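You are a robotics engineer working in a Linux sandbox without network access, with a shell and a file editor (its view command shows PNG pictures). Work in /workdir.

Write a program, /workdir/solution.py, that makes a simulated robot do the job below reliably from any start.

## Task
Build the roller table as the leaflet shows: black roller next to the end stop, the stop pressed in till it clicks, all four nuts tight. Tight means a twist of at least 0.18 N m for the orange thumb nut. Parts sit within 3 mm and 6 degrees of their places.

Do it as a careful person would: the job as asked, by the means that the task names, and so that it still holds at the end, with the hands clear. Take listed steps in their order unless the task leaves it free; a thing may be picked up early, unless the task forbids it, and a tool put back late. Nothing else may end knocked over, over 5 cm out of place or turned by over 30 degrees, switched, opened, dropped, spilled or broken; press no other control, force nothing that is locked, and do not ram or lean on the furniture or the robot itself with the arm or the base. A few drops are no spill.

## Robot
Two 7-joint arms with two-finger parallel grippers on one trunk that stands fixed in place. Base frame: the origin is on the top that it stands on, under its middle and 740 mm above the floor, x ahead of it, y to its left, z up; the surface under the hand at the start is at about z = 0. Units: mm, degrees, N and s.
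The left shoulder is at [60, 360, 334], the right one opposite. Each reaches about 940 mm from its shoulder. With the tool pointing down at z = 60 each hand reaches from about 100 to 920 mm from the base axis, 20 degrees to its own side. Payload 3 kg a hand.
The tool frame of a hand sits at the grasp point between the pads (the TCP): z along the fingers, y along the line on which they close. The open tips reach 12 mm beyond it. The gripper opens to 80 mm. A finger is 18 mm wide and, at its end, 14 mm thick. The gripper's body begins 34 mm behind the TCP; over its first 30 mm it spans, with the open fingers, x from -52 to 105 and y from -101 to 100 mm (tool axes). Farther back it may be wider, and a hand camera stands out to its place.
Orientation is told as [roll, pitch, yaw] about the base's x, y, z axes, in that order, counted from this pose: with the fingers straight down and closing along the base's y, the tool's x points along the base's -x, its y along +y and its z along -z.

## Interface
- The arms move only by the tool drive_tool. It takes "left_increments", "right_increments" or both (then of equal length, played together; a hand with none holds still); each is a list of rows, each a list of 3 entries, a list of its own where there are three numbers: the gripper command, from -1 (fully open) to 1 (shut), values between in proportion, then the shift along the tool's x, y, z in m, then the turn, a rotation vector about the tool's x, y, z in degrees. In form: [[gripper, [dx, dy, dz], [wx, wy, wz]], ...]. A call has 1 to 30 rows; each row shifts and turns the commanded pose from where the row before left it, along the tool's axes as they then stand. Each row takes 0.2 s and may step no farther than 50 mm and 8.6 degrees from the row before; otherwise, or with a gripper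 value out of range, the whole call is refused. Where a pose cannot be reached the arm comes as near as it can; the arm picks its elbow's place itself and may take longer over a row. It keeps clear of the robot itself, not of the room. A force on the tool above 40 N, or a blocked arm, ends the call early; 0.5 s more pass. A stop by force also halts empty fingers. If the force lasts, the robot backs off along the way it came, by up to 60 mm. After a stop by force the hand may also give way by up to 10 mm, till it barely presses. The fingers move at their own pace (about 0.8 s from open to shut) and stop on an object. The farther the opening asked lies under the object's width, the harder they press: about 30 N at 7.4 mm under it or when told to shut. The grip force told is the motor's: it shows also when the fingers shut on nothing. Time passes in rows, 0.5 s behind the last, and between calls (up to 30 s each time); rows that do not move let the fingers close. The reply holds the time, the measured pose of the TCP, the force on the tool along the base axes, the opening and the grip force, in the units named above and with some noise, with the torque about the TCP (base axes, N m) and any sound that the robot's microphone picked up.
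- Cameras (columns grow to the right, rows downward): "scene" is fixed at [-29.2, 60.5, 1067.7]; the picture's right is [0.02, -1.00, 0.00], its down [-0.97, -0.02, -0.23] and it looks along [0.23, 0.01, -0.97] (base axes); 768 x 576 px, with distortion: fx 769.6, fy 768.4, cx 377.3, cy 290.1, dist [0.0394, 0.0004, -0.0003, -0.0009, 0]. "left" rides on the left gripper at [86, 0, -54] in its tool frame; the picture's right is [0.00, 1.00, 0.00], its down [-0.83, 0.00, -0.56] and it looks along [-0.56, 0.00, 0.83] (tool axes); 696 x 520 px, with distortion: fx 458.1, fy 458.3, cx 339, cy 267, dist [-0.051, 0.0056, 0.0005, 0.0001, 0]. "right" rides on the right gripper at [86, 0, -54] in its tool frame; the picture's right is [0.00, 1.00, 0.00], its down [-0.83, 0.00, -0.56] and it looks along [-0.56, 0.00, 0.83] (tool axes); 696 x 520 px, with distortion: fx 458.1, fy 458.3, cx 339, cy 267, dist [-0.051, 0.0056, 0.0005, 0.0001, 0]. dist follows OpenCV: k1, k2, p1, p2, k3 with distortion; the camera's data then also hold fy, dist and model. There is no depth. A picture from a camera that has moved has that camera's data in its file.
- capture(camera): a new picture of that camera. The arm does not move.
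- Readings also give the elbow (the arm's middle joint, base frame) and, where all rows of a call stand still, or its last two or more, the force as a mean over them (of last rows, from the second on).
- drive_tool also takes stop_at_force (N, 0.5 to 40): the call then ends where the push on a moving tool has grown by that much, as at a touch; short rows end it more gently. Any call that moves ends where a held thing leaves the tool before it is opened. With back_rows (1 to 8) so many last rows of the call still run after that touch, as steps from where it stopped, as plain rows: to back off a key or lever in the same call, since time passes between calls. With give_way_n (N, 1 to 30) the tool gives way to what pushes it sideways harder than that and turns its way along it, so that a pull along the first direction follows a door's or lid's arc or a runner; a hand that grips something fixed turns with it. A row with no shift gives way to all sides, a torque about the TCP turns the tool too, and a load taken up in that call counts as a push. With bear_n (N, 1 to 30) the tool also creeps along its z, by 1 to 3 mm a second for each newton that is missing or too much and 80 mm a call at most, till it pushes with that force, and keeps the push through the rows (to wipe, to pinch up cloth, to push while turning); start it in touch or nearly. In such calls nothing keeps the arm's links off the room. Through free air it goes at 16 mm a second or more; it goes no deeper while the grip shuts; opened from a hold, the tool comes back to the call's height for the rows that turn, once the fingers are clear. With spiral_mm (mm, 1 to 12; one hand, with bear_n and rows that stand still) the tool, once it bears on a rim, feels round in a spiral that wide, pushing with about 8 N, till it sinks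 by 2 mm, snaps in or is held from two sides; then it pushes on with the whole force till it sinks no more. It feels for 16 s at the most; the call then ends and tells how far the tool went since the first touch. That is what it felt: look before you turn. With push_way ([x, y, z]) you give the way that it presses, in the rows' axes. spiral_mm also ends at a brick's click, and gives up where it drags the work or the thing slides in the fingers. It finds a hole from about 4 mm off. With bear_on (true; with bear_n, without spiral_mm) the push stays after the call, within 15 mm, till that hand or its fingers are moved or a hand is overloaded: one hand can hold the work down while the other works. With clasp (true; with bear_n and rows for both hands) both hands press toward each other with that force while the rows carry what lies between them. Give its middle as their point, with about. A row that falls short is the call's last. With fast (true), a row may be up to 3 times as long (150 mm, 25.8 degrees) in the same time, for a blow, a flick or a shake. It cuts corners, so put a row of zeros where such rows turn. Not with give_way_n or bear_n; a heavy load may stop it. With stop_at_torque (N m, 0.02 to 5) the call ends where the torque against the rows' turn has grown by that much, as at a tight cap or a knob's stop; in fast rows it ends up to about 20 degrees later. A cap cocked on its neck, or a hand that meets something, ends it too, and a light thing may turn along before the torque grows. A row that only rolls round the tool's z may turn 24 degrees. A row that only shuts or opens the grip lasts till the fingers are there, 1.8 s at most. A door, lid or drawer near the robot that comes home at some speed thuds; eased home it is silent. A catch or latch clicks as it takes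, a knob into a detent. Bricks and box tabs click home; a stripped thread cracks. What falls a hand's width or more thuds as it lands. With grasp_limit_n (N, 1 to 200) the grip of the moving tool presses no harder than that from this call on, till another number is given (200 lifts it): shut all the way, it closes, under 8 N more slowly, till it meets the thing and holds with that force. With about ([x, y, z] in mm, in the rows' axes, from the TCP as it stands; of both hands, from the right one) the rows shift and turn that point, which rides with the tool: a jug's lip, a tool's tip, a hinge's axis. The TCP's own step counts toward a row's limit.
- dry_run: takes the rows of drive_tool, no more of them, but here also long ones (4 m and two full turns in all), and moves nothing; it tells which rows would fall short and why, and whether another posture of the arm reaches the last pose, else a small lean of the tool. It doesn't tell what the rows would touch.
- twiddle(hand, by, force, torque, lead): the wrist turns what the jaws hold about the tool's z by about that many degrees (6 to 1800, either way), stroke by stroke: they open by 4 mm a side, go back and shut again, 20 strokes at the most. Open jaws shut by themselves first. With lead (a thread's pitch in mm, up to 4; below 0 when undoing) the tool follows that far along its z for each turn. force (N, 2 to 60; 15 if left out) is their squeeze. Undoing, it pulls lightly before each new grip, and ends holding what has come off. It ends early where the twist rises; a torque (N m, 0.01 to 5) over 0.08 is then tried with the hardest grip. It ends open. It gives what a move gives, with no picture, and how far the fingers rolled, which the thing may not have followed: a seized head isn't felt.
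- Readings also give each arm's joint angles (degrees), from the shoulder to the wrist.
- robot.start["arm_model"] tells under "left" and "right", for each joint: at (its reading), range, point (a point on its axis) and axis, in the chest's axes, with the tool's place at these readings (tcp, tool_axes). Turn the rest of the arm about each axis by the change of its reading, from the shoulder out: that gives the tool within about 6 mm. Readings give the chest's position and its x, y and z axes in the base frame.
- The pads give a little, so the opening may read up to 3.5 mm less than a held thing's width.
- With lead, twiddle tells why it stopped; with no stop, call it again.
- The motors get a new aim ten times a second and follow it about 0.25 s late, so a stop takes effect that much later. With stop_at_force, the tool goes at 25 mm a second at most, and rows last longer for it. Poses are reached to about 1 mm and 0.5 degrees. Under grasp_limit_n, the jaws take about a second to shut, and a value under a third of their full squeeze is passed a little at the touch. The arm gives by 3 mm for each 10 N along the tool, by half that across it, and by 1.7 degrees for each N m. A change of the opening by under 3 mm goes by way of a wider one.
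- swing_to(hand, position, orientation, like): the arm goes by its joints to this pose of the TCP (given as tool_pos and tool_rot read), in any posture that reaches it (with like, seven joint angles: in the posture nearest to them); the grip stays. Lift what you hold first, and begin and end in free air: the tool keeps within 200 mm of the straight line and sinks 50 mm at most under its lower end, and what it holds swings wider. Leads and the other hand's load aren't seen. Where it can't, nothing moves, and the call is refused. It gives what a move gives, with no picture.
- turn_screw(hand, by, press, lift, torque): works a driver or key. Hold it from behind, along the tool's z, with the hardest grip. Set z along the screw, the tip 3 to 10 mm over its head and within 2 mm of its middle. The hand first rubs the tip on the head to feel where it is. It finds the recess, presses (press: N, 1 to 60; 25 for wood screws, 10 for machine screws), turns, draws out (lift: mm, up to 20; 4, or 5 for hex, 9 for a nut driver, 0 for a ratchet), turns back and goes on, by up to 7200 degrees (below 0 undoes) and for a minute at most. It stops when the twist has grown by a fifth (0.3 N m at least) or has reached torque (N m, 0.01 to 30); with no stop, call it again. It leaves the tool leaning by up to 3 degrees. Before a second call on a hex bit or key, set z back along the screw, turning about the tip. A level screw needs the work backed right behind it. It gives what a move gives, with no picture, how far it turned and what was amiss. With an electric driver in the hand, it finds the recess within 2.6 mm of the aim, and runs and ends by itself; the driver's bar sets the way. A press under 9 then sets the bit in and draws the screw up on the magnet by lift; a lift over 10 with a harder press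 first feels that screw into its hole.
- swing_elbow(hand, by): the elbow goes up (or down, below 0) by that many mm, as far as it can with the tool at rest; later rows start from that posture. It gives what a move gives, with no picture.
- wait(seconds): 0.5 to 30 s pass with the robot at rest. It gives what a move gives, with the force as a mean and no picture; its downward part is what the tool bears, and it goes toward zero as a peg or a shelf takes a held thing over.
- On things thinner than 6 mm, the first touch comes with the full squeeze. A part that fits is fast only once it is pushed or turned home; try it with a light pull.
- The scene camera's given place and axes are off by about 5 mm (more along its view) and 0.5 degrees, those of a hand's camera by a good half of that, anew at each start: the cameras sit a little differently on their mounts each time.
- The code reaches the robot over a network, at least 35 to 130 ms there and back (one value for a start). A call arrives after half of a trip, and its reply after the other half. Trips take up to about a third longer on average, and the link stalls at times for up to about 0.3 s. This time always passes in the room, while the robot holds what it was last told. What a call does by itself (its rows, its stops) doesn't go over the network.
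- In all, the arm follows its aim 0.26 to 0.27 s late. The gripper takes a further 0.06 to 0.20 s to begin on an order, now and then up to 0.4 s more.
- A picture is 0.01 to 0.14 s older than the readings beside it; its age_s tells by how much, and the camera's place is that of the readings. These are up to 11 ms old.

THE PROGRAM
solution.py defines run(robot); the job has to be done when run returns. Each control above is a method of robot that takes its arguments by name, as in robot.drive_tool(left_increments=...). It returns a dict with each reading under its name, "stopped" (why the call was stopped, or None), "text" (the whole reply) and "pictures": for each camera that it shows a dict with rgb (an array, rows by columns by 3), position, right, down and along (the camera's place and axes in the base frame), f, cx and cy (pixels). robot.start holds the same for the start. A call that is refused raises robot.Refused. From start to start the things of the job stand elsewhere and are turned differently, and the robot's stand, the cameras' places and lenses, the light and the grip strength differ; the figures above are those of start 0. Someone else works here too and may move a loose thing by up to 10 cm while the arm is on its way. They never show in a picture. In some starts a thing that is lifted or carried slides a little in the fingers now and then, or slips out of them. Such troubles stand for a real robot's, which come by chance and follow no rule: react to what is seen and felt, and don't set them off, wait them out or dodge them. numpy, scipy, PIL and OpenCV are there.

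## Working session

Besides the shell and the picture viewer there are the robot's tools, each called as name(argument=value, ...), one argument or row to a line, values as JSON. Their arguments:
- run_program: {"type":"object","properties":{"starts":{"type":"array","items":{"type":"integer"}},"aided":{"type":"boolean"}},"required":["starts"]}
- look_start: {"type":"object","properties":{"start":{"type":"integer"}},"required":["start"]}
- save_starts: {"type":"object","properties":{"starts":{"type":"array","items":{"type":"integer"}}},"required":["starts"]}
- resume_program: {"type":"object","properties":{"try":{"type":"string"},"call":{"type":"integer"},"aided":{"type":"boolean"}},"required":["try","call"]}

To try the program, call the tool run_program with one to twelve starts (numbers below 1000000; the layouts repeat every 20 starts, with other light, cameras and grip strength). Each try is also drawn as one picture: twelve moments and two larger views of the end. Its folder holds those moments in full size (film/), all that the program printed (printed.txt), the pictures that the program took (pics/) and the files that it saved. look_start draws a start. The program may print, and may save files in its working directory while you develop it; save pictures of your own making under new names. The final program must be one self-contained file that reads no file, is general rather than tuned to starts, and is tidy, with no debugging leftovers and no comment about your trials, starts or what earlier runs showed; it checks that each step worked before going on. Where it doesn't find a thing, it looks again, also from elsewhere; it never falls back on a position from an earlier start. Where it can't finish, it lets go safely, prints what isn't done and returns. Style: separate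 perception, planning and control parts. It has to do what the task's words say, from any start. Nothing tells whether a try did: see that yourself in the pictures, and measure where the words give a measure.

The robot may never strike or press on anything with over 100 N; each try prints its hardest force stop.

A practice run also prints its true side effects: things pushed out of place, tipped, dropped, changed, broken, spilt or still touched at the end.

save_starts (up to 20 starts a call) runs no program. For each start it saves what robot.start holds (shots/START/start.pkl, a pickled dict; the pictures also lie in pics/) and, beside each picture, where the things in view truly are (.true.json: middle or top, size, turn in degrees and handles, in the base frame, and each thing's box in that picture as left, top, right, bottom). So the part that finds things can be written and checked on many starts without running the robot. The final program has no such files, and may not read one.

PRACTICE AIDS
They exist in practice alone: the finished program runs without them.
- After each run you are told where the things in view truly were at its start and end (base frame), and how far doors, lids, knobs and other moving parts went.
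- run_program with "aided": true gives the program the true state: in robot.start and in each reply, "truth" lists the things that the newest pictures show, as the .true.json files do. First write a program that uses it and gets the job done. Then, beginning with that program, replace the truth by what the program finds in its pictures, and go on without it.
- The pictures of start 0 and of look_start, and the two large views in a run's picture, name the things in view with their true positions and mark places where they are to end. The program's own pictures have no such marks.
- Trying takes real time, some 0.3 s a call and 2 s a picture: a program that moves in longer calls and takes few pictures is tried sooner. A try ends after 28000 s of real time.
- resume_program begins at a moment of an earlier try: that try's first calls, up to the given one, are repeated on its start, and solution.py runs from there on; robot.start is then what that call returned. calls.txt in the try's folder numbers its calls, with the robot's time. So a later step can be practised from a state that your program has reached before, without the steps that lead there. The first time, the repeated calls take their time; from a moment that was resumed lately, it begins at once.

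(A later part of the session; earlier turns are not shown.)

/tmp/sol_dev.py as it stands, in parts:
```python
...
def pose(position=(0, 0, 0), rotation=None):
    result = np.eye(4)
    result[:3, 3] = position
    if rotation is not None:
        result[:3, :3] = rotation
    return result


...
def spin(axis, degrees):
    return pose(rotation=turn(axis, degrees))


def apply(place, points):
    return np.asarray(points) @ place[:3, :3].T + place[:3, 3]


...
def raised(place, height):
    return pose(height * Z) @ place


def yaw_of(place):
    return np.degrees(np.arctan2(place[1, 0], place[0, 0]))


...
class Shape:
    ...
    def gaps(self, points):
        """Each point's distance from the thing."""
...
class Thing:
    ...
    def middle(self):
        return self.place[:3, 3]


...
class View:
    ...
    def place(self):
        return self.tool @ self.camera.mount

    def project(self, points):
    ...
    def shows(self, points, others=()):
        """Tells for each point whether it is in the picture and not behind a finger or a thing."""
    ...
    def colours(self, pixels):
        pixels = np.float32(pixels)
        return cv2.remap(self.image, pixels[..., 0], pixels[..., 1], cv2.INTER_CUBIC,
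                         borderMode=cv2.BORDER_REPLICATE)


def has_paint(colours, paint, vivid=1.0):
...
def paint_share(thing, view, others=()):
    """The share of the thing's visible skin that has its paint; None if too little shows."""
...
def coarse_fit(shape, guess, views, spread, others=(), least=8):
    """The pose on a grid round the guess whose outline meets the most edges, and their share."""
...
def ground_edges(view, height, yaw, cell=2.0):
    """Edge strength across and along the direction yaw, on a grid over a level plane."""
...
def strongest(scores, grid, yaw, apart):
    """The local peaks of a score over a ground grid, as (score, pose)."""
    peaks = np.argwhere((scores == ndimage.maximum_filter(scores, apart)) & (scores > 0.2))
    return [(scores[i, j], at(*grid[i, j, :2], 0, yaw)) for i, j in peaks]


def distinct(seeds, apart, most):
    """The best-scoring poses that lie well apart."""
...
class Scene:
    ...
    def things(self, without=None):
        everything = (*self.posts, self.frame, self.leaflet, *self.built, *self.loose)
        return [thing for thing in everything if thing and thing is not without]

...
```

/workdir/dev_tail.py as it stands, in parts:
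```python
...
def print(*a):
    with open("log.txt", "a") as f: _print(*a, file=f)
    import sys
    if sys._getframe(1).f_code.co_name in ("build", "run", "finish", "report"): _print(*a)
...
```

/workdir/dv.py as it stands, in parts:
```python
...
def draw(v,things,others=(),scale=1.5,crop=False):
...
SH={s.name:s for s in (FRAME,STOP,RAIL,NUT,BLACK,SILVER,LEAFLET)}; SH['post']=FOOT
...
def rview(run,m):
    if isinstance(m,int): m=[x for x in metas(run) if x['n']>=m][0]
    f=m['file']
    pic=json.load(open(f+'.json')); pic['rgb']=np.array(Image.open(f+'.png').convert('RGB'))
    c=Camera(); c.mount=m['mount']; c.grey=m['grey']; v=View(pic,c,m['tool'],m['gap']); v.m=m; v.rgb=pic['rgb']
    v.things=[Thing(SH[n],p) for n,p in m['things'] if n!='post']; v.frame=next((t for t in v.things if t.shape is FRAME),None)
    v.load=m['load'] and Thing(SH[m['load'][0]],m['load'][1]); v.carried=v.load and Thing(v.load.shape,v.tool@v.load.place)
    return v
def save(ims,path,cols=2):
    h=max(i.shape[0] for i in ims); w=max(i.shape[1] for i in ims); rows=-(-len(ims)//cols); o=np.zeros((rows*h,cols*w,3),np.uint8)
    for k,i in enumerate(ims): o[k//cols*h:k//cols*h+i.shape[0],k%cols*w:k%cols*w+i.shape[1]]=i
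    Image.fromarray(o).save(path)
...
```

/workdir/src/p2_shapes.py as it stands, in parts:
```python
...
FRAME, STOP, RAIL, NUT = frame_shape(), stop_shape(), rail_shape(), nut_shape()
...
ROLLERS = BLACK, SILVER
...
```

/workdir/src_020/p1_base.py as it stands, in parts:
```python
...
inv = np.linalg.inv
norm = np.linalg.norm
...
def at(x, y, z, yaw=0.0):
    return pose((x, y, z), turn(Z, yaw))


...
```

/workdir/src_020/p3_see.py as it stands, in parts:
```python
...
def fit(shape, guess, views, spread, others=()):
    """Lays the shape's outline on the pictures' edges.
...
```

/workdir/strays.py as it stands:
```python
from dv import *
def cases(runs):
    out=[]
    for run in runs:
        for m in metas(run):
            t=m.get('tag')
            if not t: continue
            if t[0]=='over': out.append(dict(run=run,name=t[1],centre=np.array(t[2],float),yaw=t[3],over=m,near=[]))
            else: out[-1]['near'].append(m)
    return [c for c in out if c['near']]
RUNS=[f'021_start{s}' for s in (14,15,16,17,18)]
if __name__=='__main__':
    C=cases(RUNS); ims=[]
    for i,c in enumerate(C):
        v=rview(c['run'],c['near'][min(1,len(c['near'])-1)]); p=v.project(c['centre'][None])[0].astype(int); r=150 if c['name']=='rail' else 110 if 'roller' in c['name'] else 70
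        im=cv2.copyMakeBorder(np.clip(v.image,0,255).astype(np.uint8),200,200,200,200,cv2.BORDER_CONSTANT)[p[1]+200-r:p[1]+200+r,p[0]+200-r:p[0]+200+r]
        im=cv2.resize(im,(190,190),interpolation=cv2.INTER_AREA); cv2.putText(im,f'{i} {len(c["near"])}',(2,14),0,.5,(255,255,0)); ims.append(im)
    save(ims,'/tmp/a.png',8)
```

View /workdir/start0/pics/000_scene.png

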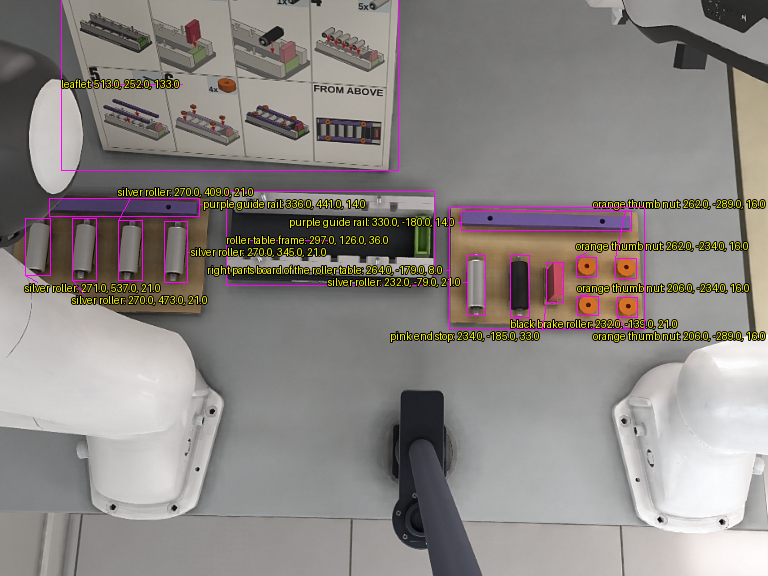

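View /tmp/a.png

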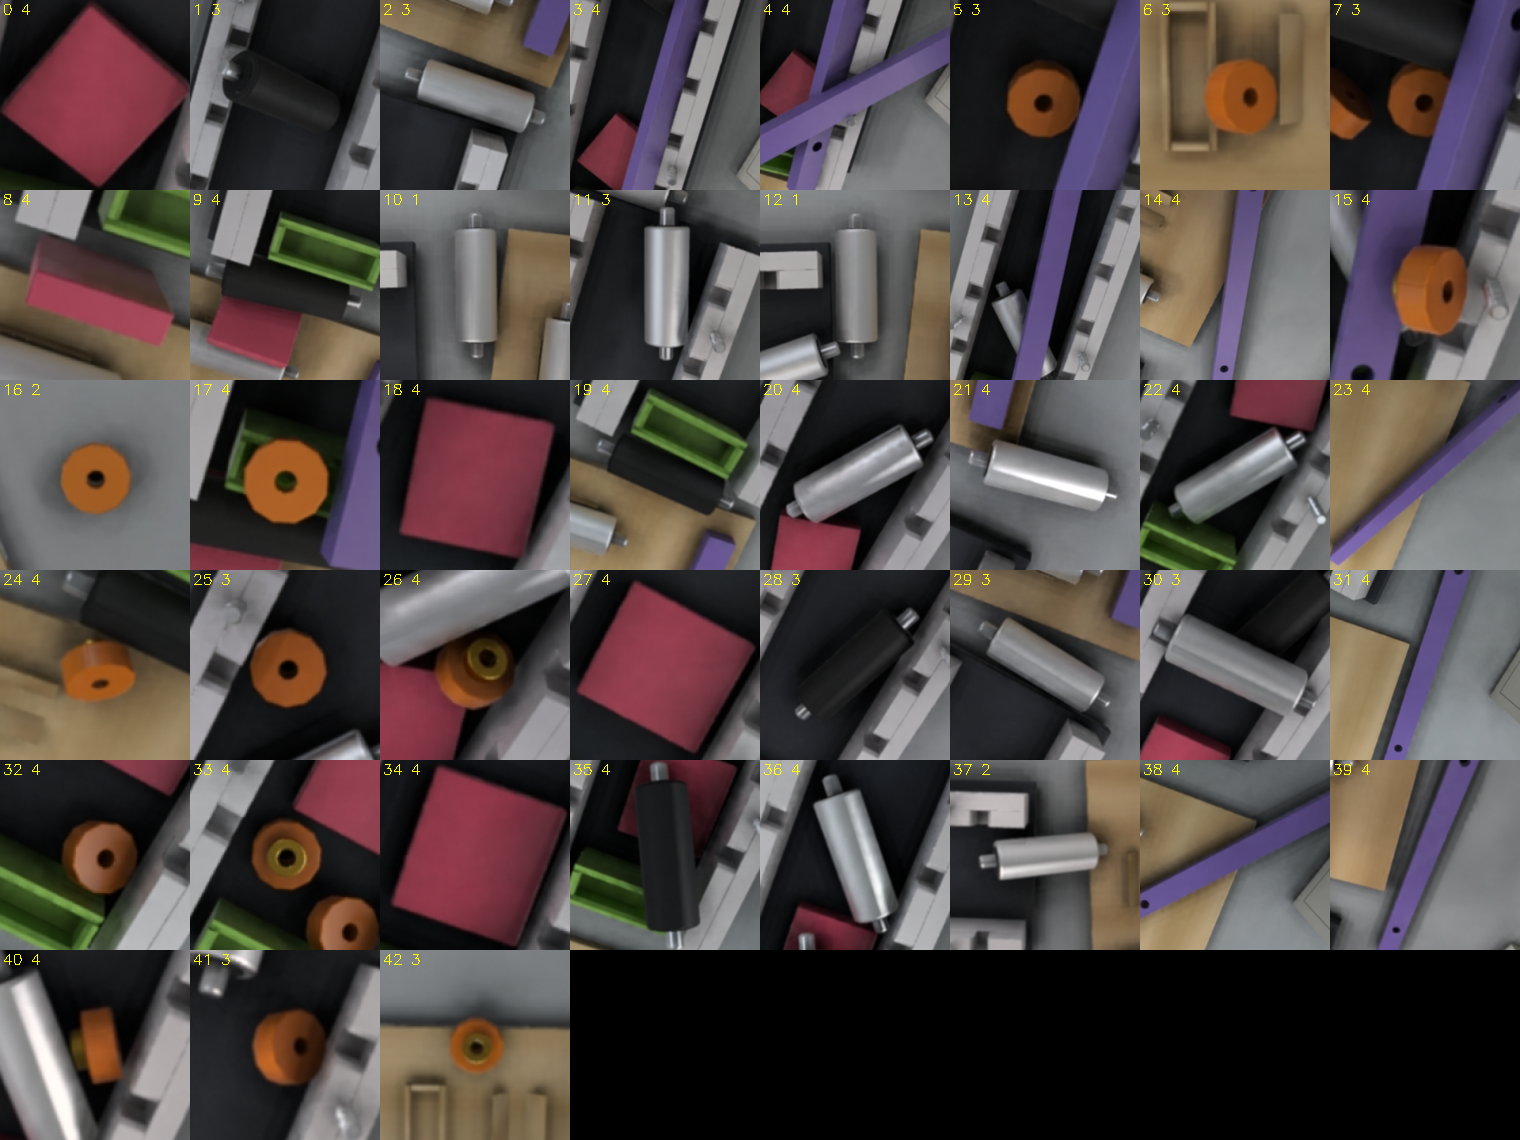

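```bash
cd /workdir && python - <<'E'
from strays import *
for i,c in enumerate(cases(RUNS)): print(i,c['name'][:6],c['centre'].astype(int),round(c['yaw']),len(c['near']),end=' | ')
E
ls runs | tr '\n' ' '; grep -h -B3 "slipped" runs/0{14,15,16,17,18,19,20}_*/log.txt | grep -v "^--" | cut -c1-220 | grep -A1 "drive" | tail -50
```

```text
0 end st [286  56  20] -102 4 | 1 black  [267 185  45] -93 3 | 2 silver [299 294  13] 91 3 | 3 rail [304 117  47] -86 4 | 4 rail [324  85  61] -135 4 | 5 nut [282 137  22] -59 3 | 6 nut [ 239 -164   18] -158 3 | 7 nut [286 155  22] -64 3 | 8 end st [240 -32  25] -89 4 | 9 black  [247 -24  26] -90 4 | 10 silver [216 311  13] 91 1 | 11 silver [265 238  27] 19 3 | 12 silver [216 290  13] -89 1 | 13 rail [262 103  38] -83 4 | 14 rail [367 384  13] -78 4 | 15 nut [281  62  58] -106 4 | 16 nut [ 133 -151    8] -133 2 | 17 nut [249   4  49] -118 4 | 18 end st [300 107  20] -100 4 | 19 black  [282 -31  15] -112 4 | 20 silver [305 164  27] 140 4 | 21 silver [366 321  17] -96 4 | 22 silver [295  49  27] 141 4 | 23 rail [ 342 -119   17] -115 4 | 24 nut [260 -52  18] -85 4 | 25 nut [287 210  22] -134 3 | 26 nut [317 142  28] 117 4 | 27 end st [270  83  20] -19 4 | 28 black  [295 190  27] 153 3 | 29 silver [306 290  13] -101 3 | 30 silver [278 168  51] -96 3 | 31 rail [366 -54   6] -89 4 | 32 nut [274  26  24] -37 4 | 33 nut [246  46  22] 0 4 | 34 end st [281  66  20] 91 4 | 35 black  [284  44  49] 133 4 | 36 silver [278 128  27] 39 4 | 37 silver [265 294  25] 116 2 | 38 rail [348 -71  14] -131 4 | 39 rail [392 375   6] -90 4 | 40 nut [296 142  26] -59 4 | 41 nut [298 243  24] -70 3 | 42 nut [ 192 -157   16] -78 3 | 002_start0 003_start0 004_start0 005_start0 006_start0 007_start10 007_start12 007_start2 007_start4 007_start6 007_start8 007_start9 008_start0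 009_start0 010_start0 011_start0 012_start0 012_start4 012_start7 013_start0 014_start0 014_start1 014_start2 014_start3 014_start4 014_start5 015_start0 015_start1 015_start2 015_start3 015_start4 015_start5 016_start2 016_start3 017_start1 017_start5 018_start5 019_start4 020_start10 020_start11 020_start12 020_start13 020_start6 020_start7 020_start8 020_start9 021_start14 021_start15 021_start16 021_start17 021_start18 #120 217.8 drive l3  [289.4, 537.3, 42.6] [-0.2, 14.9, 1.4] F [0.0, 0.1, 1.0] T -0.01 gap 18.4 q [-20.0, 166.0, -19.0] 
silver roller: the silver roller slipped out of the fingers
#108 192.2 drive l4  [260.4, 484.4, 44.6] [0.0, 19.9, -0.4] F [0.4, -0.3, 0.7] T -0.01 gap 24.1 q [-17.0, 171.0, -9.0]  
== insert
#109 194.6 drive l18  [317.2, 408.0, 120.4] [0.6, 18.4, 1.8] F [-0.1, -0.5, 0.3] T 0.02 gap 0.0 q [-8.0, 169.0, -2.0] row 9 (left): the held thing left the tool; the commanded pose is now the measured one 
silver roller: the silver roller slipped out of the fingers
#258 476.4 drive r4  [328.7, -137.1, 34.6] [0.0, 0.0, 89.1] F [0.1, -0.2, -0.9] T -0.02 gap 17.2 q [-1.0, 163.0, -52.0]  
== insert
#259 479.5 drive r15  [268.8, 103.0, 112.4] [0.1, 0.5, 93.9] F [-0.6, 0.3, -0.1] T 0.01 gap 0.1 q [6.0, 136.0, -25.0] row 12 (right): the held thing left the tool; the commanded pose is now the measured one 
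rail: the rail slipped out of the fingers
#113 184.7 drive r13 {'stop_at_force': 6} [240.0, -135.9, 30.2] [-0.2, -9.9, -177.6] F [-0.3, 0.7, -0.1] T -0.02 gap 42.1 q [27.0, 169.0, -148.0]  
#114 185.8 drive r1  [240.0, -136.1, 30.2] [-0.2, -9.9, -177.6] F [0.5, 0.3, -0.2] T -0.03 gap 23.7 q [27.0, 169.0, -148.0]  
#115 187.2 drive r4  [240.6, -137.1, 41.8] [-0.2, -9.9, -177.6] F [-0.4, 0.5, -0.7] T 0.0 gap 19.6 q [30.0, 169.0, -150.0]  
black roller: the black roller slipped out of the fingers
#279 523.3 drive r4  [329.4, -179.9, 37.6] [0.1, 10.2, 90.0] F [0.3, 1.1, -0.5] T 0.03 gap 17.2 q [9.0, 161.0, -20.0]  
== insert
#280 525.8 drive r15  [344.2, -53.1, 120.0] [-0.6, 10.3, 89.0] F [-0.3, 0.3, -0.5] T -0.02 gap 0.0 q [24.0, 148.0, -27.0] row 9 (right): the held thing left the tool 
rail: the rail slipped out of the fingers
#108 234.0 drive l13 {'stop_at_force': 6} [274.2, 418.8, 30.6] [0.0, 25.1, -0.4] F [-0.5, -0.4, 0.6] T -0.01 gap 42.2 q [-6.0, 169.0, -3.0]  
#109 235.3 drive l1  [274.2, 418.8, 30.6] [0.0, 25.1, -0.4] F [-0.8, -0.2, 0.5] T -0.01 gap 24.2 q [-6.0, 169.0, -3.0]  
#110 236.5 drive l3  [275.2, 419.4, 43.0] [0.0, 25.1, -0.4] F [0.1, -0.6, -0.1] T 0.02 gap 19.2 q [-6.0, 169.0, -4.0]  
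silver roller: the silver roller slipped out of the fingers
#202 411.3 drive r4  [330.2, -179.0, 37.8] [-0.3, 9.9, 90.2] F [-0.2, 0.3, -0.7] T 0.01 gap 17.6 q [9.0, 161.0, -19.0]  
== insert
#203 413.6 drive r15  [337.3, -82.2, 117.6] [-0.7, 10.4, 91.7] F [0.2, -0.2, 0.3] T 0.01 gap 0.0 q [23.0, 153.0, -31.0] row 8 (right): the held thing left the tool 
rail: the rail slipped out of the fingers
#371 650.0 drive l14 {'stop_at_force': 6} [306.9, 534.3, 31.6] [0.3, 29.7, -2.6] F [-0.2, -0.7, -0.2] T 0.01 gap 42.3 q [-4.0, 154.0, -10.0]  
#372 651.2 drive l1  [307.0, 534.2, 31.6] [0.3, 29.8, -2.6] F [0.6, -0.5, 0.1] T 0.01 gap 23.7 q [-4.0, 154.0, -10.0]  
#373 652.5 drive l4  [307.3, 533.5, 44.1] [0.2, 29.7, -2.6] F [0.7, 0.9, 0.1] T 0.01 gap 20.0 q [-4.0, 155.0, -11.0]  
silver roller: the silver roller slipped out of the fingers
#274 588.5 drive r3  [329.1, -135.5, 34.6] [0.1, 0.2, 180.0] F [-0.4, 0.3, 0.0] T -0.02 gap 23.0 q [11.0, 160.0, -114.0]  
== insert
#275 589.6 drive r15  [329.5, -134.3, 56.8] [0.1, 0.2, 180.0] F [-0.2, 0.4, 0.0] T 0.01 gap 0.1 q [22.0, 162.0, -121.0] row 3 (right): the held thing left the tool 
nut: the nut slipped out of the fingers
#123 259.2 drive l3  [253.1, 480.5, 43.0] [0.0, 20.3, 13.8] F [0.9, 0.2, -0.4] T -0.01 gap 23.8 q [-3.0, 172.0, -4.0]  
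== insert
#124 261.4 drive l16  [295.1, 424.0, 117.7] [-3.4, 18.8, 10.1] F [-0.3, -0.3, 0.0] T 0.01 gap 0.0 q [2.0, 171.0, -8.0] row 8 (left): the held thing left the tool 
silver roller: the silver roller slipped out of the fingers
#65 139.2 drive r4  [230.9, -133.8, 41.8] [-0.1, -10.2, 180.0] F [-0.7, -0.7, -0.1] T 0.0 gap 23.6 q [30.0, 170.0, -150.0]  
== insert
#66 142.3 drive r13  [300.2, 55.5, 103.4] [12.5, -10.0, -179.2] F [1.0, 0.3, -0.9] T -0.05 gap 0.1 q [32.0, 129.0, -113.0] row 13 (right): the held thing left the tool 
black roller: the black roller slipped out of the fingers
#40 85.7 drive r4  [233.6, -182.5, 64.3] [-0.1, 30.2, -0.1] F [0.4, -0.4, -0.1] T -0.01 gap 11.4 q [14.0, 165.0, 12.0]  
== insert
#41 87.8 drive r11  [258.3, -99.5, 118.1] [-0.5, 29.5, -6.7] F [0.3, -0.1, -0.3] T 0.0 gap 0.0 q [18.0, 156.0, 26.0] row 8 (right): the held thing left the tool 
end stop: the end stop slipped out of the fingers
#189 371.2 drive l4  [323.3, 451.0, 38.2] [-0.1, 25.1, 93.5] F [-0.7, 0.0, -0.3] T 0.02 gap 17.0 q [-8.0, 164.0, 13.0]  
== insert
#190 374.1 drive l30  [334.5, 388.5, 111.0] [-1.6, 20.9, 53.6] F [0.6, 0.0, -0.3] T 0.0 gap 0.2 q [-4.0, 168.0, 22.0] row 11 (left): the held thing left the tool 
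rail: the rail slipped out of the fingers
```

```bash
cd /workdir && cat > stray_dev.py <<'E'
from strays import *
import time

def gaps_from(points, things):
    """Each point's distance from the table and the things."""
    return np.min([points[:, 2], *(thing.shape.gaps(apply(inv(thing.place), points)) for thing in things)], axis=0)

# For each kind of part: the rolls, pitches and yaws that it may have fallen into, and half their spacing.
TUMBLES = {NUT: ([0], range(0, 181, 20), range(0, 360, 24), (12, 12, 0)),
           STOP: (range(0, 180, 30), (-25, 0, 25, 90), range(0, 180, 20), (15, 13, 10)),
           RAIL: (range(0, 180, 30), range(-16, 17, 4), [0], (15, 2.5, 2.5)),
           **dict.fromkeys(ROLLERS, ([0], range(-48, 49, 16), (-10, 0, 10), (0, 9, 6)))}

def find_stray(kind, seed, eye, views, others, log=None):
    *angles, swing = TUMBLES[kind]
    turns = [spin(Z, yaw) @ spin(Y, pitch) @ spin(X, roll) for roll, pitch, yaw in itertools.product(*angles)
             if kind is not NUT or pitch % 180 or not yaw]
    sight = (eye - seed[:3, 3]) / (eye[2] - seed[2, 3])
    guesses = [pose((height - seed[2, 3]) * sight) @ seed @ turned for height in range(6, 80, 7) for turned in turns]
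    body = np.vstack([apply(guess, 0.85 * kind.skin[::2, 0]) for guess in guesses])
    merit = -len(views) * (gaps_from(body, others) < -4).reshape(len(guesses), -1).mean(1)
    for view in views:
        painted = has_paint(view.colours(view.project(body).reshape(len(guesses), -1, 2)), kind.paint)
        merit += ((painted - 0.6) * view.shows(body, others).reshape(len(guesses), -1)).mean(1)
    places, spread = [guesses[i] for i in np.argsort(-merit)[:160]], np.r_[25 if kind is RAIL else 7, 7, 7, swing]

    def sunk(place):
        return max(0, -1.5 - gaps_from(apply(place, kind.skin[:, 0]), others).min())

    for free, keep, weight in (((1, 1, 1, 0, 0, 0), 50, 0.01), ((0, 0, 0, 1, 1, 1), 30, 0.02), (1 / 3, 8, 0.04)):
        rough = [coarse_fit(kind, place, views, spread * free, others, 40) for place in places]
        places = [place for place, _ in sorted(rough, key=lambda result: weight * sunk(result[0]) - result[1])[:keep]]
    fits = [fit(kind, fit(kind, place, views, spread / 3, others).place, views, spread / 5, others) for place in places]
    return sorted(fits, key=lambda f: -(f.score - 0.25 - 0.05 * sunk(f.place)) * f.count)

def setup(c):
    ov = rview(c['run'], c['over']); V = [rview(c['run'], m) for m in c['near']]; kind = SH[c['name']]
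    others = [ov.frame] + [t for t in ov.things[2:] if t.shape is not kind or norm(t.middle - c['centre']) > 10]
    others = [t for t in others if t.shape is FRAME or abs(t.middle[2] - 8 - t.shape.rest) < .01]
    return ov, V, kind, others
if __name__ == '__main__':
    C = cases(RUNS); sel = [int(a) for a in sys.argv[2:]] or range(int(sys.argv[1]), len(C), 2); R = {}
    rng = np.random.default_rng(0)
    for i in sel:
        c = C[i]; ov, V, kind, others = setup(c); t0 = time.time()
        seed = at(*(c['centre'] + np.r_[rng.normal(0, 2, 2), 0]), c['yaw'] + (0 if kind in (RAIL, NUT) else 90) + rng.normal(0, 1 if kind is RAIL else 3))
        V = V + [ov] * (len(V) < 3)
        F = find_stray(kind, seed, ov.place[:3, 3], V, others); f = F[0]
        mid = apply(f.place, (0, 0, -2.5 * (kind is NUT))); err = np.round(mid - c['centre'], 1)
        print(i, kind.name[:6], len(V), err, 'up', np.round(f.place[2, :3], 2), f'sup {f.support:.2f} sc {f.score:.2f} n {f.count}', [round(float(paint_share(Thing(kind, f.place), v, others) or -1), 1) for v in V], f'{time.time() - t0:.0f}s', 'BAD' * int(norm(err) > 2.5), flush=True)
        pickle.dump(f.place, open(f'/tmp/stray{i}.pkl', 'wb'))
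E
export OMP_NUM_THREADS=1; (python stray_dev.py 0 > /tmp/s0.txt 2>&1 &  python stray_dev.py 1 > /tmp/s1.txt 2>&1; wait); sort -n /tmp/s0.txt /tmp/s1.txt
```

```text
0 end st 4 [-0.3  0.1  0.4] up [0.   1.   0.01] sup 0.99 sc 0.76 n 235 [1.0, 1.0, 1.0, 1.0] 6s 
1 black  3 [-0.3 -0.  -0.1] up [-0.61 -0.01  0.79] sup 0.92 sc 0.69 n 431 [1.0, 1.0, 1.0] 6s 
2 silver 3 [ 0.3 -0.3 -0.7] up [-0. -0.  1.] sup 0.99 sc 0.76 n 358 [1.0, 1.0, 1.0] 5s 
3 rail 4 [-0.8  0.2  0.1] up [ 0.08  0.62 -0.78] sup 0.87 sc 0.64 n 497 [1.0, 1.0, 1.0, 1.0] 9s 
4 rail 4 [-0.3  0.2 -0.2] up [ 0.25  0.17 -0.95] sup 0.82 sc 0.61 n 568 [1.0, 1.0, 1.0, 1.0] 10s 
5 nut 3 [-0.5 -0.4 -0.4] up [0.01 0.02 1.  ] sup 0.91 sc 0.70 n 255 [1.0, 1.0, 1.0] 5s 
6 nut 3 [ 0.6  0.1 -0.9] up [-0.7   0.07  0.71] sup 0.93 sc 0.67 n 296 [1.0, 1.0, 1.0] 5s 
7 nut 3 [-0.5 -0.3 -0.4] up [-0.03 -0.01  1.  ] sup 0.76 sc 0.60 n 255 [0.7, 0.8, 1.0] 5s 
8 end st 4 [-0.1  0.2 -0.1] up [-0. -0.  1.] sup 0.93 sc 0.72 n 277 [1.0, 1.0, 1.0, 1.0] 6s 
9 black  4 [-0.  -0.5 -0.3] up [-0.07 -0.    1.  ] sup 0.90 sc 0.69 n 503 [1.0, 1.0, 1.0, 1.0] 7s 
10 silver 2 [-0.1  0.  -1.2] up [-0.01  0.    1.  ] sup 0.96 sc 0.79 n 291 [1.0, 1.0] 4s 
11 silver 3 [ 0.5  0.3 -0.2] up [-0.01 -0.    1.  ] sup 0.98 sc 0.82 n 407 [1.0, 1.0, 1.0] 5s 
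12 silver 2 [ 0.1  0.2 -0.7] up [ 0. -0.  1.] sup 0.93 sc 0.72 n 264 [1.0, 0.8] 4s 
13 rail 4 [0.6 0.  0.7] up [ 0.14  0.19 -0.97] sup 0.80 sc 0.63 n 620 [1.0, 1.0, 1.0, 1.0] 8s 
14 rail 4 [ 0.   0.1 -0.1] up [-0.04 -0.14  0.99] sup 0.95 sc 0.77 n 640 [1.0, 1.0, 1.0, 1.0] 9s 
15 nut 4 [ 0.1 -0.4  0.6] up [-0.86  0.1   0.51] sup 0.85 sc 0.61 n 356 [1.0, 1.0, 1.0, 1.0] 6s 
16 nut 3 [ 0.5 -0.3  1.1] up [-0.    0.03  1.  ] sup 0.94 sc 0.63 n 255 [1.0, 1.0, 1.0] 4s 
17 nut 4 [ 0.1 -0.3  0.1] up [-0.    0.19  0.98] sup 0.96 sc 0.69 n 357 [1.0, 1.0, 1.0, 1.0] 6s 
18 end st 4 [-0.1 -0.1  0.6] up [0. 1. 0.] sup 0.98 sc 0.71 n 261 [1.0, 1.0, 0.8, 1.0] 6s 
19 black  4 [-0.2  0.6 -0.6] up [ 0.07 -0.02  1.  ] sup 0.84 sc 0.61 n 544 [1.0, 1.0, 1.0, 1.0] 7s 
20 silver 4 [ 0.2  0.6 -0.5] up [0. 0. 1.] sup 0.84 sc 0.59 n 585 [1.0, 1.0, 1.0, 1.0] 7s 
21 silver 4 [ 0.1 -0.3 -0.1] up [-0.15 -0.    0.99] sup 0.94 sc 0.68 n 551 [1.0, 1.0, 1.0, 1.0] 7s 
22 silver 4 [-0.4  0.1  0.2] up [-0.01  0.    1.  ] sup 0.82 sc 0.59 n 542 [1.0, 1.0, 1.0, 1.0] 7s 
23 rail 4 [0.4 0.3 0.6] up [-0.    1.    0.02] sup 0.96 sc 0.64 n 529 [1.0, 1.0, 1.0, 1.0] 8s 
24 nut 4 [-0.1  0.2  0.4] up [-0.65  0.18  0.74] sup 0.87 sc 0.62 n 413 [1.0, 1.0, 0.9, 1.0] 5s 
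25 nut 3 [ 0.3  0.2 -0.8] up [ 0.   -0.01  1.  ] sup 0.92 sc 0.65 n 224 [1.0, 1.0, 1.0] 4s 
26 nut 4 [ 0.4  0.5 -0.1] up [-0.81 -0.05 -0.58] sup 0.85 sc 0.57 n 453 [1.0, 0.9, 1.0, 1.0] 5s 
27 end st 4 [-0.3 -0.   0.3] up [-0.01  1.   -0.  ] sup 1.00 sc 0.80 n 248 [1.0, 1.0, 1.0, 1.0] 5s 
28 black  3 [-0.4 -0.3  0.2] up [-0.01  0.    1.  ] sup 0.88 sc 0.63 n 400 [1.0, 1.0, 1.0] 6s 
29 silver 3 [-0.1  0.4  0.1] up [-0.01  0.01  1.  ] sup 0.99 sc 0.76 n 404 [1.0, 1.0, 1.0] 5s 
30 silver 3 [-0.1  0.4  0.7] up [ 0.07 -0.    1.  ] sup 0.95 sc 0.71 n 370 [1.0, 1.0, 1.0] 5s 
31 rail 4 [-0.1  0.  -0.1] up [0.   0.02 1.  ] sup 0.95 sc 0.67 n 628 [1.0, 1.0, 1.0, 1.0] 8s 
32 nut 4 [ 0.2  0.5 -0.1] up [-0.45  0.15  0.88] sup 0.98 sc 0.72 n 344 [1.0, 0.5, 1.0, 1.0] 5s 
33 nut 4 [-0.3  0.4 -0.6] up [ 0.   -0.02 -1.  ] sup 0.94 sc 0.67 n 425 [1.0, 1.0, -1.0, 1.0] 5s 
34 end st 4 [0.3 0.1 0.4] up [-0.  1. -0.] sup 1.00 sc 0.80 n 251 [1.0, 1.0, 1.0, 1.0] 5s 
35 black  4 [-2.9 -2.5 22. ] up [ 0.25 -0.02  0.97] sup 0.30 sc 0.22 n 555 [0.5, 0.6, 0.5, 0.6] 8s BAD
36 silver 4 [ 0.4 -0.1  0. ] up [0. 0. 1.] sup 0.86 sc 0.60 n 568 [1.0, 1.0, 1.0, 1.0] 7s 
37 silver 3 [0.1 3.4 5.2] up [ 0.55 -0.    0.84] sup 0.28 sc 0.21 n 422 [0.9, 0.8, 0.7] 6s BAD
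38 rail 4 [-0.4 -0.1  0.5] up [ 0.   -0.01  1.  ] sup 0.88 sc 0.66 n 608 [1.0, 1.0, 1.0, 1.0] 10s 
39 rail 4 [-0.1  0.3  0.1] up [0.   0.02 1.  ] sup 0.84 sc 0.61 n 610 [1.0, 1.0, 1.0, 1.0] 10s 
40 nut 4 [-0.1 -0.5  0.5] up [-1.   -0.02 -0.02] sup 0.70 sc 0.51 n 390 [1.0, 1.0, 1.0, 1.0] 6s 
41 nut 3 [ 0.  -0.5  1.1] up [-0.71 -0.04  0.71] sup 0.79 sc 0.54 n 279 [1.0, 1.0, 1.0] 5s 
42 nut 3 [-0.2  0.2 -2.5] up [-0.1   0.02 -0.99] sup 0.86 sc 0.63 n 312 [1.0, 1.0, 1.0] 4s BAD
```

```bash
cd /workdir && cat > sus_dev.py <<'E'
from stray_dev import *
import sol_dev
def roller_seeds(view, height):
    seeds = []
    for yaw in range(0, 180, 9):
        grid, (across, along) = ground_edges(view, height, yaw)
        sides = ndimage.uniform_filter1d(ndimage.maximum_filter1d(across, 3, axis=0), 29, axis=1)
        ends = ndimage.uniform_filter1d(ndimage.maximum_filter1d(along, 3, axis=1), 11, axis=0)
        sides = np.minimum(np.roll(sides, 7, axis=0), np.roll(sides, -7, axis=0))
        ends = np.minimum(np.roll(ends, 17, axis=1), np.roll(ends, -17, axis=1))
        seeds += strongest(np.sqrt(np.maximum(sides * ends, 0)), grid, yaw, 9)
    return [raised(p, height) for p in distinct(seeds, 14, 40)]
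def suspects(view, kind, others):
    out = []
    for height in (19, 50):
        for seed in roller_seeds(view, height):
            if not view.shows(seed[None, :3, 3], [t for t in others if t.shape is not FRAME])[0]: continue
            f = fit(kind, seed, [view], (7, 5, 14, 0, 20, 6), [t for t in others if t.shape is not FRAME])
            share = paint_share(Thing(kind, f.place), view) or 0
            out.append((f.score * share, f.support, share, f.place))
    return sorted(out, key=lambda o: -o[0])
C = cases(RUNS)
for i, c in enumerate(C):
    if 'roller' not in c['name']: continue
    ov, V, kind, others = setup(c); t0 = time.time()
    others = [ov.frame] + [t for t in ov.things[2:] if t.shape is not kind or norm(t.middle - c['centre']) > 10]
    S = suspects(ov, kind, others)
    px = ov.project(c['centre'][None])[0]
    d = [norm(ov.project(s[3][None, :3, 3])[0] - px) for s in S]
    k = next((j for j, x in enumerate(d) if x < 14), None)
    print(i, kind.name[:6], len(S), 'rank', k, k is not None and (np.round(S[k][:3], 2), round(d[k]), round(yaw_of(S[k][3])), round(yaw_of(pickle.load(open(f'/tmp/stray{i}.pkl', 'rb'))))), 'false', [np.round(s[:3], 2).tolist() for s, x in zip(S, d) if x > 25][:2], round(time.time() - t0))
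E
python sus_dev.py
```

```text
1 black  71 rank 0 (array([0.32, 0.44, 1.  ]), 13, 165, -13) false [[0.29, 0.71, 0.5], [0.16, 0.4, 0.55]] 3
2 silver 64 rank 0 (array([0.87, 0.98, 1.  ]), 1, 1, -179) false [[0.61, 0.9, 1.0], [0.6, 0.67, 1.0]] 2
9 black  77 rank 0 (array([0.48, 0.69, 0.96]), 3, 6, 5) false [[0.17, 0.75, 0.3], [0.16, 0.65, 0.35]] 3
10 silver 61 rank 0 (array([0.76, 0.9 , 1.  ]), 0, 1, -179) false [[0.6, 0.81, 1.0], [0.59, 0.84, 1.0]] 2
11 silver 70 rank 0 (array([0.84, 0.98, 1.  ]), 1, 110, 110) false [[0.67, 0.83, 1.0], [0.61, 0.91, 1.0]] 2
12 silver 76 rank 10 (array([0.46, 0.77, 0.92]), 2, 5, 1) false [[0.8, 0.95, 1.0], [0.64, 0.8, 1.0]] 2
19 black  73 rank 0 (array([0.72, 0.95, 1.  ]), 1, -4, -4) false [[0.3, 0.74, 0.6], [0.29, 0.64, 0.58]] 3
20 silver 74 rank 0 (array([0.72, 0.99, 1.  ]), 2, 51, -130) false [[0.65, 0.76, 1.0], [0.64, 0.74, 1.0]] 3
21 silver 73 rank 22 (array([0.47, 0.73, 1.  ]), 1, 1, 1) false [[0.7, 0.84, 1.0], [0.69, 0.85, 1.0]] 3
22 silver 72 rank 0 (array([0.7 , 0.98, 1.  ]), 0, 52, -128) false [[0.58, 0.67, 1.0], [0.54, 0.73, 1.0]] 3
28 black  69 rank 1 (array([0.6 , 0.82, 1.  ]), 1, 63, -117) false [[0.61, 0.73, 1.0], [0.54, 0.68, 1.0]] 3
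29 silver 70 rank 0 (array([0.87, 0.99, 1.  ]), 1, 168, -11) false [[0.69, 0.82, 1.0], [0.64, 0.71, 1.0]] 3
30 silver 70 rank 2 (array([0.65, 0.89, 1.  ]), 1, -6, -6) false [[0.68, 0.76, 1.0], [0.66, 0.72, 1.0]] 3
35 black  70 rank 0 (array([0.51, 0.71, 1.  ]), 2, 116, -132) false [[0.22, 0.78, 0.36], [0.2, 0.4, 0.65]] 3
36 silver 69 rank 1 (array([0.69, 0.97, 1.  ]), 0, 129, 129) false [[0.89, 1.0, 1.0], [0.69, 0.78, 1.0]] 3
37 silver 67 rank 11 (array([0.48, 0.74, 1.  ]), 4, 90, -142) false [[0.77, 0.92, 1.0], [0.64, 0.74, 1.0]] 3
```

```bash
cd /workdir && sed -i 's/^C = cases(RUNS)/if __name__ != "__main__": raise SystemExit\nC = cases(RUNS)/' sus_dev.py && python - <<'E'
src=open('sus_dev.py').read().split('if __name__')[0]; exec(src)
C=cases(RUNS); ims=[]
for i in (12,21,37,2):
    c=C[i]; ov,V,kind,_=setup(c)
    others = [ov.frame] + [t for t in ov.things[2:] if t.shape is not kind or norm(t.middle - c['centre']) > 10]
    S=suspects(ov,kind,others)[:12]
    im=draw(ov,[Thing(kind,s[3]) for s in S],scale=1)
    for k,s in enumerate(S): cv2.putText(im,str(k),tuple(ov.project(s[3][None,:3,3])[0].astype(int)),0,.5,(255,0,0),2)
    ims.append(im)
save(ims,'/tmp/a.png',2)
E
```

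```text
(no output)
```

View /tmp/a.png

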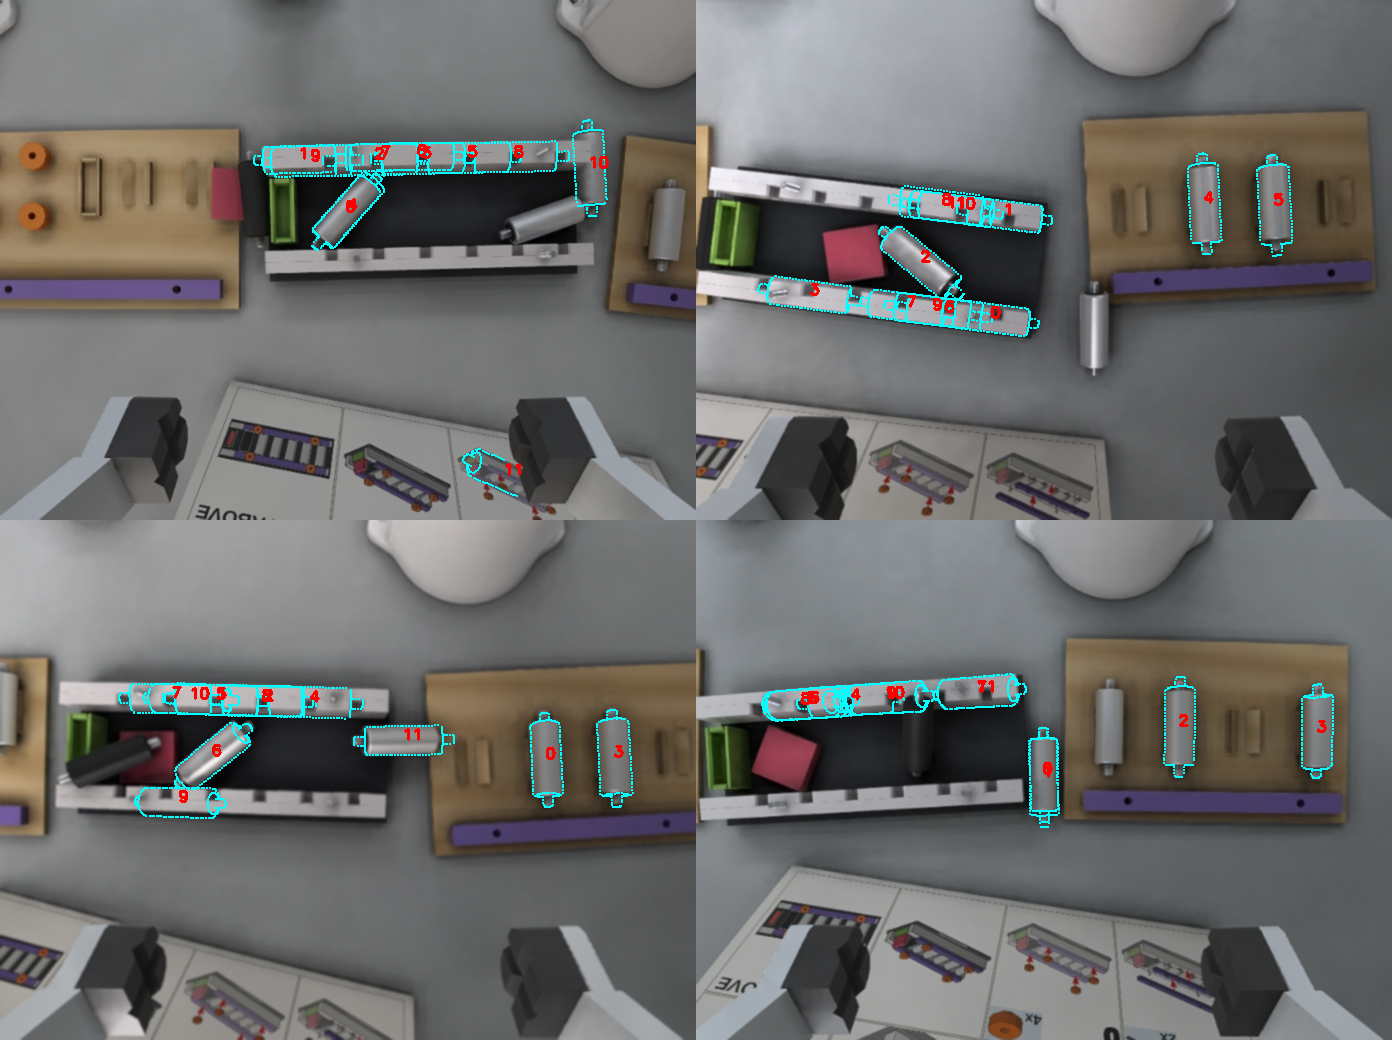

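```bash
cd /workdir && for f in $(grep -l "roller slipped" runs/0{14,15,16,17,18,19,20}_*/log.txt); do echo $f; grep -B2 -A4 "roller slipped" $f | cut -c1-200 | grep -v "^   " | sed 's/, /,/g'; done 2>/dev/null | head -70; grep -h "find_in_hand" runs/0{14,15,20}_*/log.txt | awk -F'[][]' '{split($2,a,","); if (a[3]<-2 || a[3]>2 || a[1]>2.5 || a[1]<-2.5 || a[5]>4 || a[5]<-4) print}' | head -30
```

```text
runs/014_start1/log.txt
#119 216.6 drive l1  [288.6,537.5,30.7] [-0.2,14.9,1.4] F [0.0,0.4,-0.2] T -0.01 gap 24.0 q [-19.0,165.0,-19.0] 
#120 217.8 drive l3  [289.4,537.3,42.6] [-0.2,14.9,1.4] F [0.0,0.1,1.0] T -0.01 gap 18.4 q [-20.0,166.0,-19.0] 
silver roller: the silver roller slipped out of the fingers
== recover
#121 219.1 drive l1  [289.4,537.1,42.6] [0.3,14.9,1.5] F [-0.4,-0.1,-1.1] T -0.03 gap 22.1 q [-20.0,166.0,-17.0] 
#122 220.5 drive l4  [299.2,537.8,81.2] [0.3,14.9,1.5] F [-0.9,0.0,-0.7] T 0.02 gap 22.1 q [-20.0,165.0,-17.0] 
#123 223.8 drive l13  [450.3,540.4,339.4] [-0.2,34.3,-0.4] F [0.1,0.1,-0.3] T 0.03 gap 79.8 q [-12.0,116.0,-18.0] 
runs/014_start2/log.txt
== insert
#109 194.6 drive l18  [317.2,408.0,120.4] [0.6,18.4,1.8] F [-0.1,-0.5,0.3] T 0.02 gap 0.0 q [-8.0,169.0,-2.0] row 9 (left): the held thing left the tool; the commanded pose is now the measured
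silver roller: the silver roller slipped out of the fingers
== recover
#110 198.3 drive l11  [350.2,449.1,339.4] [0.0,33.9,-0.2] F [0.4,0.0,-0.7] T 0.02 gap 80.0 q [-8.0,138.0,-9.0]  
#111 look
runs/014_start5/log.txt
#114 185.8 drive r1  [240.0,-136.1,30.2] [-0.2,-9.9,-177.6] F [0.5,0.3,-0.2] T -0.03 gap 23.7 q [27.0,169.0,-148.0]  
#115 187.2 drive r4  [240.6,-137.1,41.8] [-0.2,-9.9,-177.6] F [-0.4,0.5,-0.7] T 0.0 gap 19.6 q [30.0,169.0,-150.0]  
black roller: the black roller slipped out of the fingers
== recover
#116 188.2 drive r1  [240.6,-137.1,41.7] [-0.2,-9.9,-177.6] F [0.4,-0.5,0.5] T 0.0 gap 23.3 q [30.0,169.0,-150.0]  
#117 189.5 drive r4  [245.9,-135.5,82.7] [-0.2,-9.9,-177.6] F [0.1,-0.2,-0.3] T 0.0 gap 23.3 q [35.0,170.0,-156.0]  
#118 191.4 swing r0  [246.2,-135.4,82.7] [-0.2,-9.9,-177.6] F [-0.9,-0.9,-0.3] T 0.0 gap 23.3 q [11.0,170.0,-153.0]  
runs/015_start2/log.txt
#109 235.3 drive l1  [274.2,418.8,30.6] [0.0,25.1,-0.4] F [-0.8,-0.2,0.5] T -0.01 gap 24.2 q [-6.0,169.0,-3.0]  
#110 236.5 drive l3  [275.2,419.4,43.0] [0.0,25.1,-0.4] F [0.1,-0.6,-0.1] T 0.02 gap 19.2 q [-6.0,169.0,-4.0]  
silver roller: the silver roller slipped out of the fingers
== recover
#111 237.7 drive l1  [275.2,419.4,42.9] [0.0,25.1,-0.4] F [0.4,0.0,-0.5] T -0.01 gap 23.0 q [-6.0,169.0,-4.0]  
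#112 239.8 drive l7  [287.9,419.4,81.9] [0.0,25.1,-0.4] F [-0.8,-0.6,0.8] T -0.01 gap 23.0 q [-6.0,169.0,-5.0]  
#113 243.5 drive l11  [348.3,449.2,340.2] [-0.2,34.0,0.3] F [-0.1,-0.4,0.4] T 0.0 gap 79.5 q [-5.0,138.0,-9.0]  
runs/015_start5/log.txt
#372 651.2 drive l1  [307.0,534.2,31.6] [0.3,29.8,-2.6] F [0.6,-0.5,0.1] T 0.01 gap 23.7 q [-4.0,154.0,-10.0]  
#373 652.5 drive l4  [307.3,533.5,44.1] [0.2,29.7,-2.6] F [0.7,0.9,0.1] T 0.01 gap 20.0 q [-4.0,155.0,-11.0]  
silver roller: the silver roller slipped out of the fingers
== recover
#374 653.8 drive l1  [307.4,533.5,44.0] [0.3,29.7,-2.6] F [-1.0,-0.1,0.0] T -0.03 gap 24.4 q [-4.0,155.0,-11.0]  
#375 656.0 drive l8  [321.4,533.5,80.7] [0.3,29.7,-2.7] F [0.4,0.5,0.9] T 0.0 gap 24.4 q [-2.0,154.0,-13.0]  
#376 659.0 drive l12  [449.3,541.6,339.4] [0.1,34.2,0.3] F [0.0,-0.7,-0.7] T -0.01 gap 79.8 q [0.0,116.0,-17.0]  
runs/020_start12/log.txt
== insert
#124 261.4 drive l16  [295.1,424.0,117.7] [-3.4,18.8,10.1] F [-0.3,-0.3,0.0] T 0.01 gap 0.0 q [2.0,171.0,-8.0] row 8 (left): the held thing left the tool 
silver roller: the silver roller slipped out of the fingers
== recover
#125 264.9 drive l11  [350.6,448.9,338.4] [0.1,34.1,0.1] F [0.5,0.6,-0.6] T 0.0 gap 79.9 q [3.0,138.0,-12.0]  
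#126 look
runs/020_start13/log.txt
== insert
#66 142.3 drive r13  [300.2,55.5,103.4] [12.5,-10.0,-179.2] F [1.0,0.3,-0.9] T -0.05 gap 0.1 q [32.0,129.0,-113.0] row 13 (right): the held thing left the tool 
black roller: the black roller slipped out of the fingers
== recover
#67 143.9 drive r1  [300.3,55.8,103.8] [12.4,-10.0,-179.2] F [0.4,1.5,-0.8] T -0.01 gap 4.0 q [32.0,129.0,-113.0]  
#68 145.9 drive r7  [304.7,64.8,145.4] [12.4,-10.0,-179.2] F [0.4,-0.6,0.6] T 0.0 gap 4.0 q [34.0,127.0,-115.0]  
#69 147.7 swing r0  [304.9,64.9,145.4] [12.6,-10.1,-179.4] F [-0.9,0.1,-0.5] T 0.04 gap 4.0 q [-1.0,127.0,-124.0]  
   fit find_in_hand end stop [0.88, 0.36, -3.5, 0.0, 0.18, -0.0] 0.94 50
   fit find_in_hand black roller [3.14, 0.04, -1.2, 0.0, 6.74, -0.0] 0.59 92
   fit find_in_hand black roller [-2.93, 0.03, 1.83, 0.0, 1.31, -0.0] 0.69 99
   fit find_in_hand black roller [-2.38, 0.15, 1.79, -0.0, 4.32, -0.0] 0.48 92
   fit find_in_hand rail [0.12, 0.09, -2.72, 0.0, -2.59, -0.0] 1.0 28
   fit find_in_hand black roller [1.53, 0.01, -1.16, 0.0, 4.58, -0.0] 0.57 90
   fit find_in_hand black roller [-2.61, -0.11, 1.8, -0.0, -0.26, -0.0] 0.54 89
   fit find_in_hand black roller [-2.39, 0.06, -0.23, 0.0, 4.87, -0.0] 0.68 101
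   fit find_in_hand silver roller [-0.23, 0.09, -1.3, -0.0, -5.71, -0.0] 0.58 91
   fit find_in_hand rail [4.91, -1.19, 4.1, -0.0, -1.06, -0.0] 0.51 75
   fit find_in_hand rail [2.28, 0.76, -5.66, 0.0, 1.49, 0.0] 0.63 70
   fit find_in_hand rail [0.06, -0.37, -2.86, 0.0, 1.66, -0.0] 0.55 71
   fit find_in_hand silver roller [0.38, 0.02, 2.14, 0.0, -2.6, -0.0] 0.86 64
   fit find_in_hand silver roller [-1.56, -0.21, 2.01, 0.0, -2.65, 0.0] 0.66 76
   fit find_in_hand silver roller [-0.59, -0.19, 2.2, 0.0, -0.93, -0.0] 0.65 74
   fit find_in_hand black roller [1.93, 0.0, 0.56, 0.0, 7.35, -0.0] 0.51 91
   fit find_in_hand black roller [2.97, 0.19, 4.36, -0.0, -6.92, 0.0] 0.65 81
   fit find_in_hand black roller [-6.61, 0.0, 6.39, -0.0, -3.11, -0.0] 0.57 76
   fit find_in_hand black roller [-2.28, -0.15, -6.37, 0.0, -0.89, -0.0] 0.4 82
   fit find_in_hand black roller [-0.66, -0.03, -2.98, -0.0, 2.03, 0.0] 0.72 87
   fit find_in_hand black roller [0.07, 0.06, -0.11, 0.0, 4.93, -0.0] 0.68 96
   fit find_in_hand silver roller [0.19, 0.08, 2.67, -0.0, 2.49, -0.0] 0.81 75
   fit find_in_hand silver roller [0.61, 0.09, -1.44, -0.0, -9.63, -0.0] 0.81 74
   fit find_in_hand silver roller [-0.23, -0.08, 2.2, 0.0, -1.56, -0.0] 0.91 74
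   fit find_in_hand silver roller [0.88, -0.03, -1.43, -0.0, 4.24, 0.0] 0.7 74
   fit find_in_hand silver roller [-0.3, 0.12, 0.79, -0.0, 4.16, -0.0] 0.77 77
   fit find_in_hand silver roller [-0.02, 0.11, -1.28, 0.01, -4.33, -0.29] 0.83 92
   fit find_in_hand end stop [0.31, 0.02, -2.08, 0.0, -0.26, 0.03] 0.8 46
   fit find_in_hand black roller [0.06, -0.01, -3.0, -0.0, 1.37, -0.04] 0.7 107
   fit find_in_hand silver roller [-0.27, 0.07, -3.08, 0.0, -1.46, -0.08] 0.82 87
```

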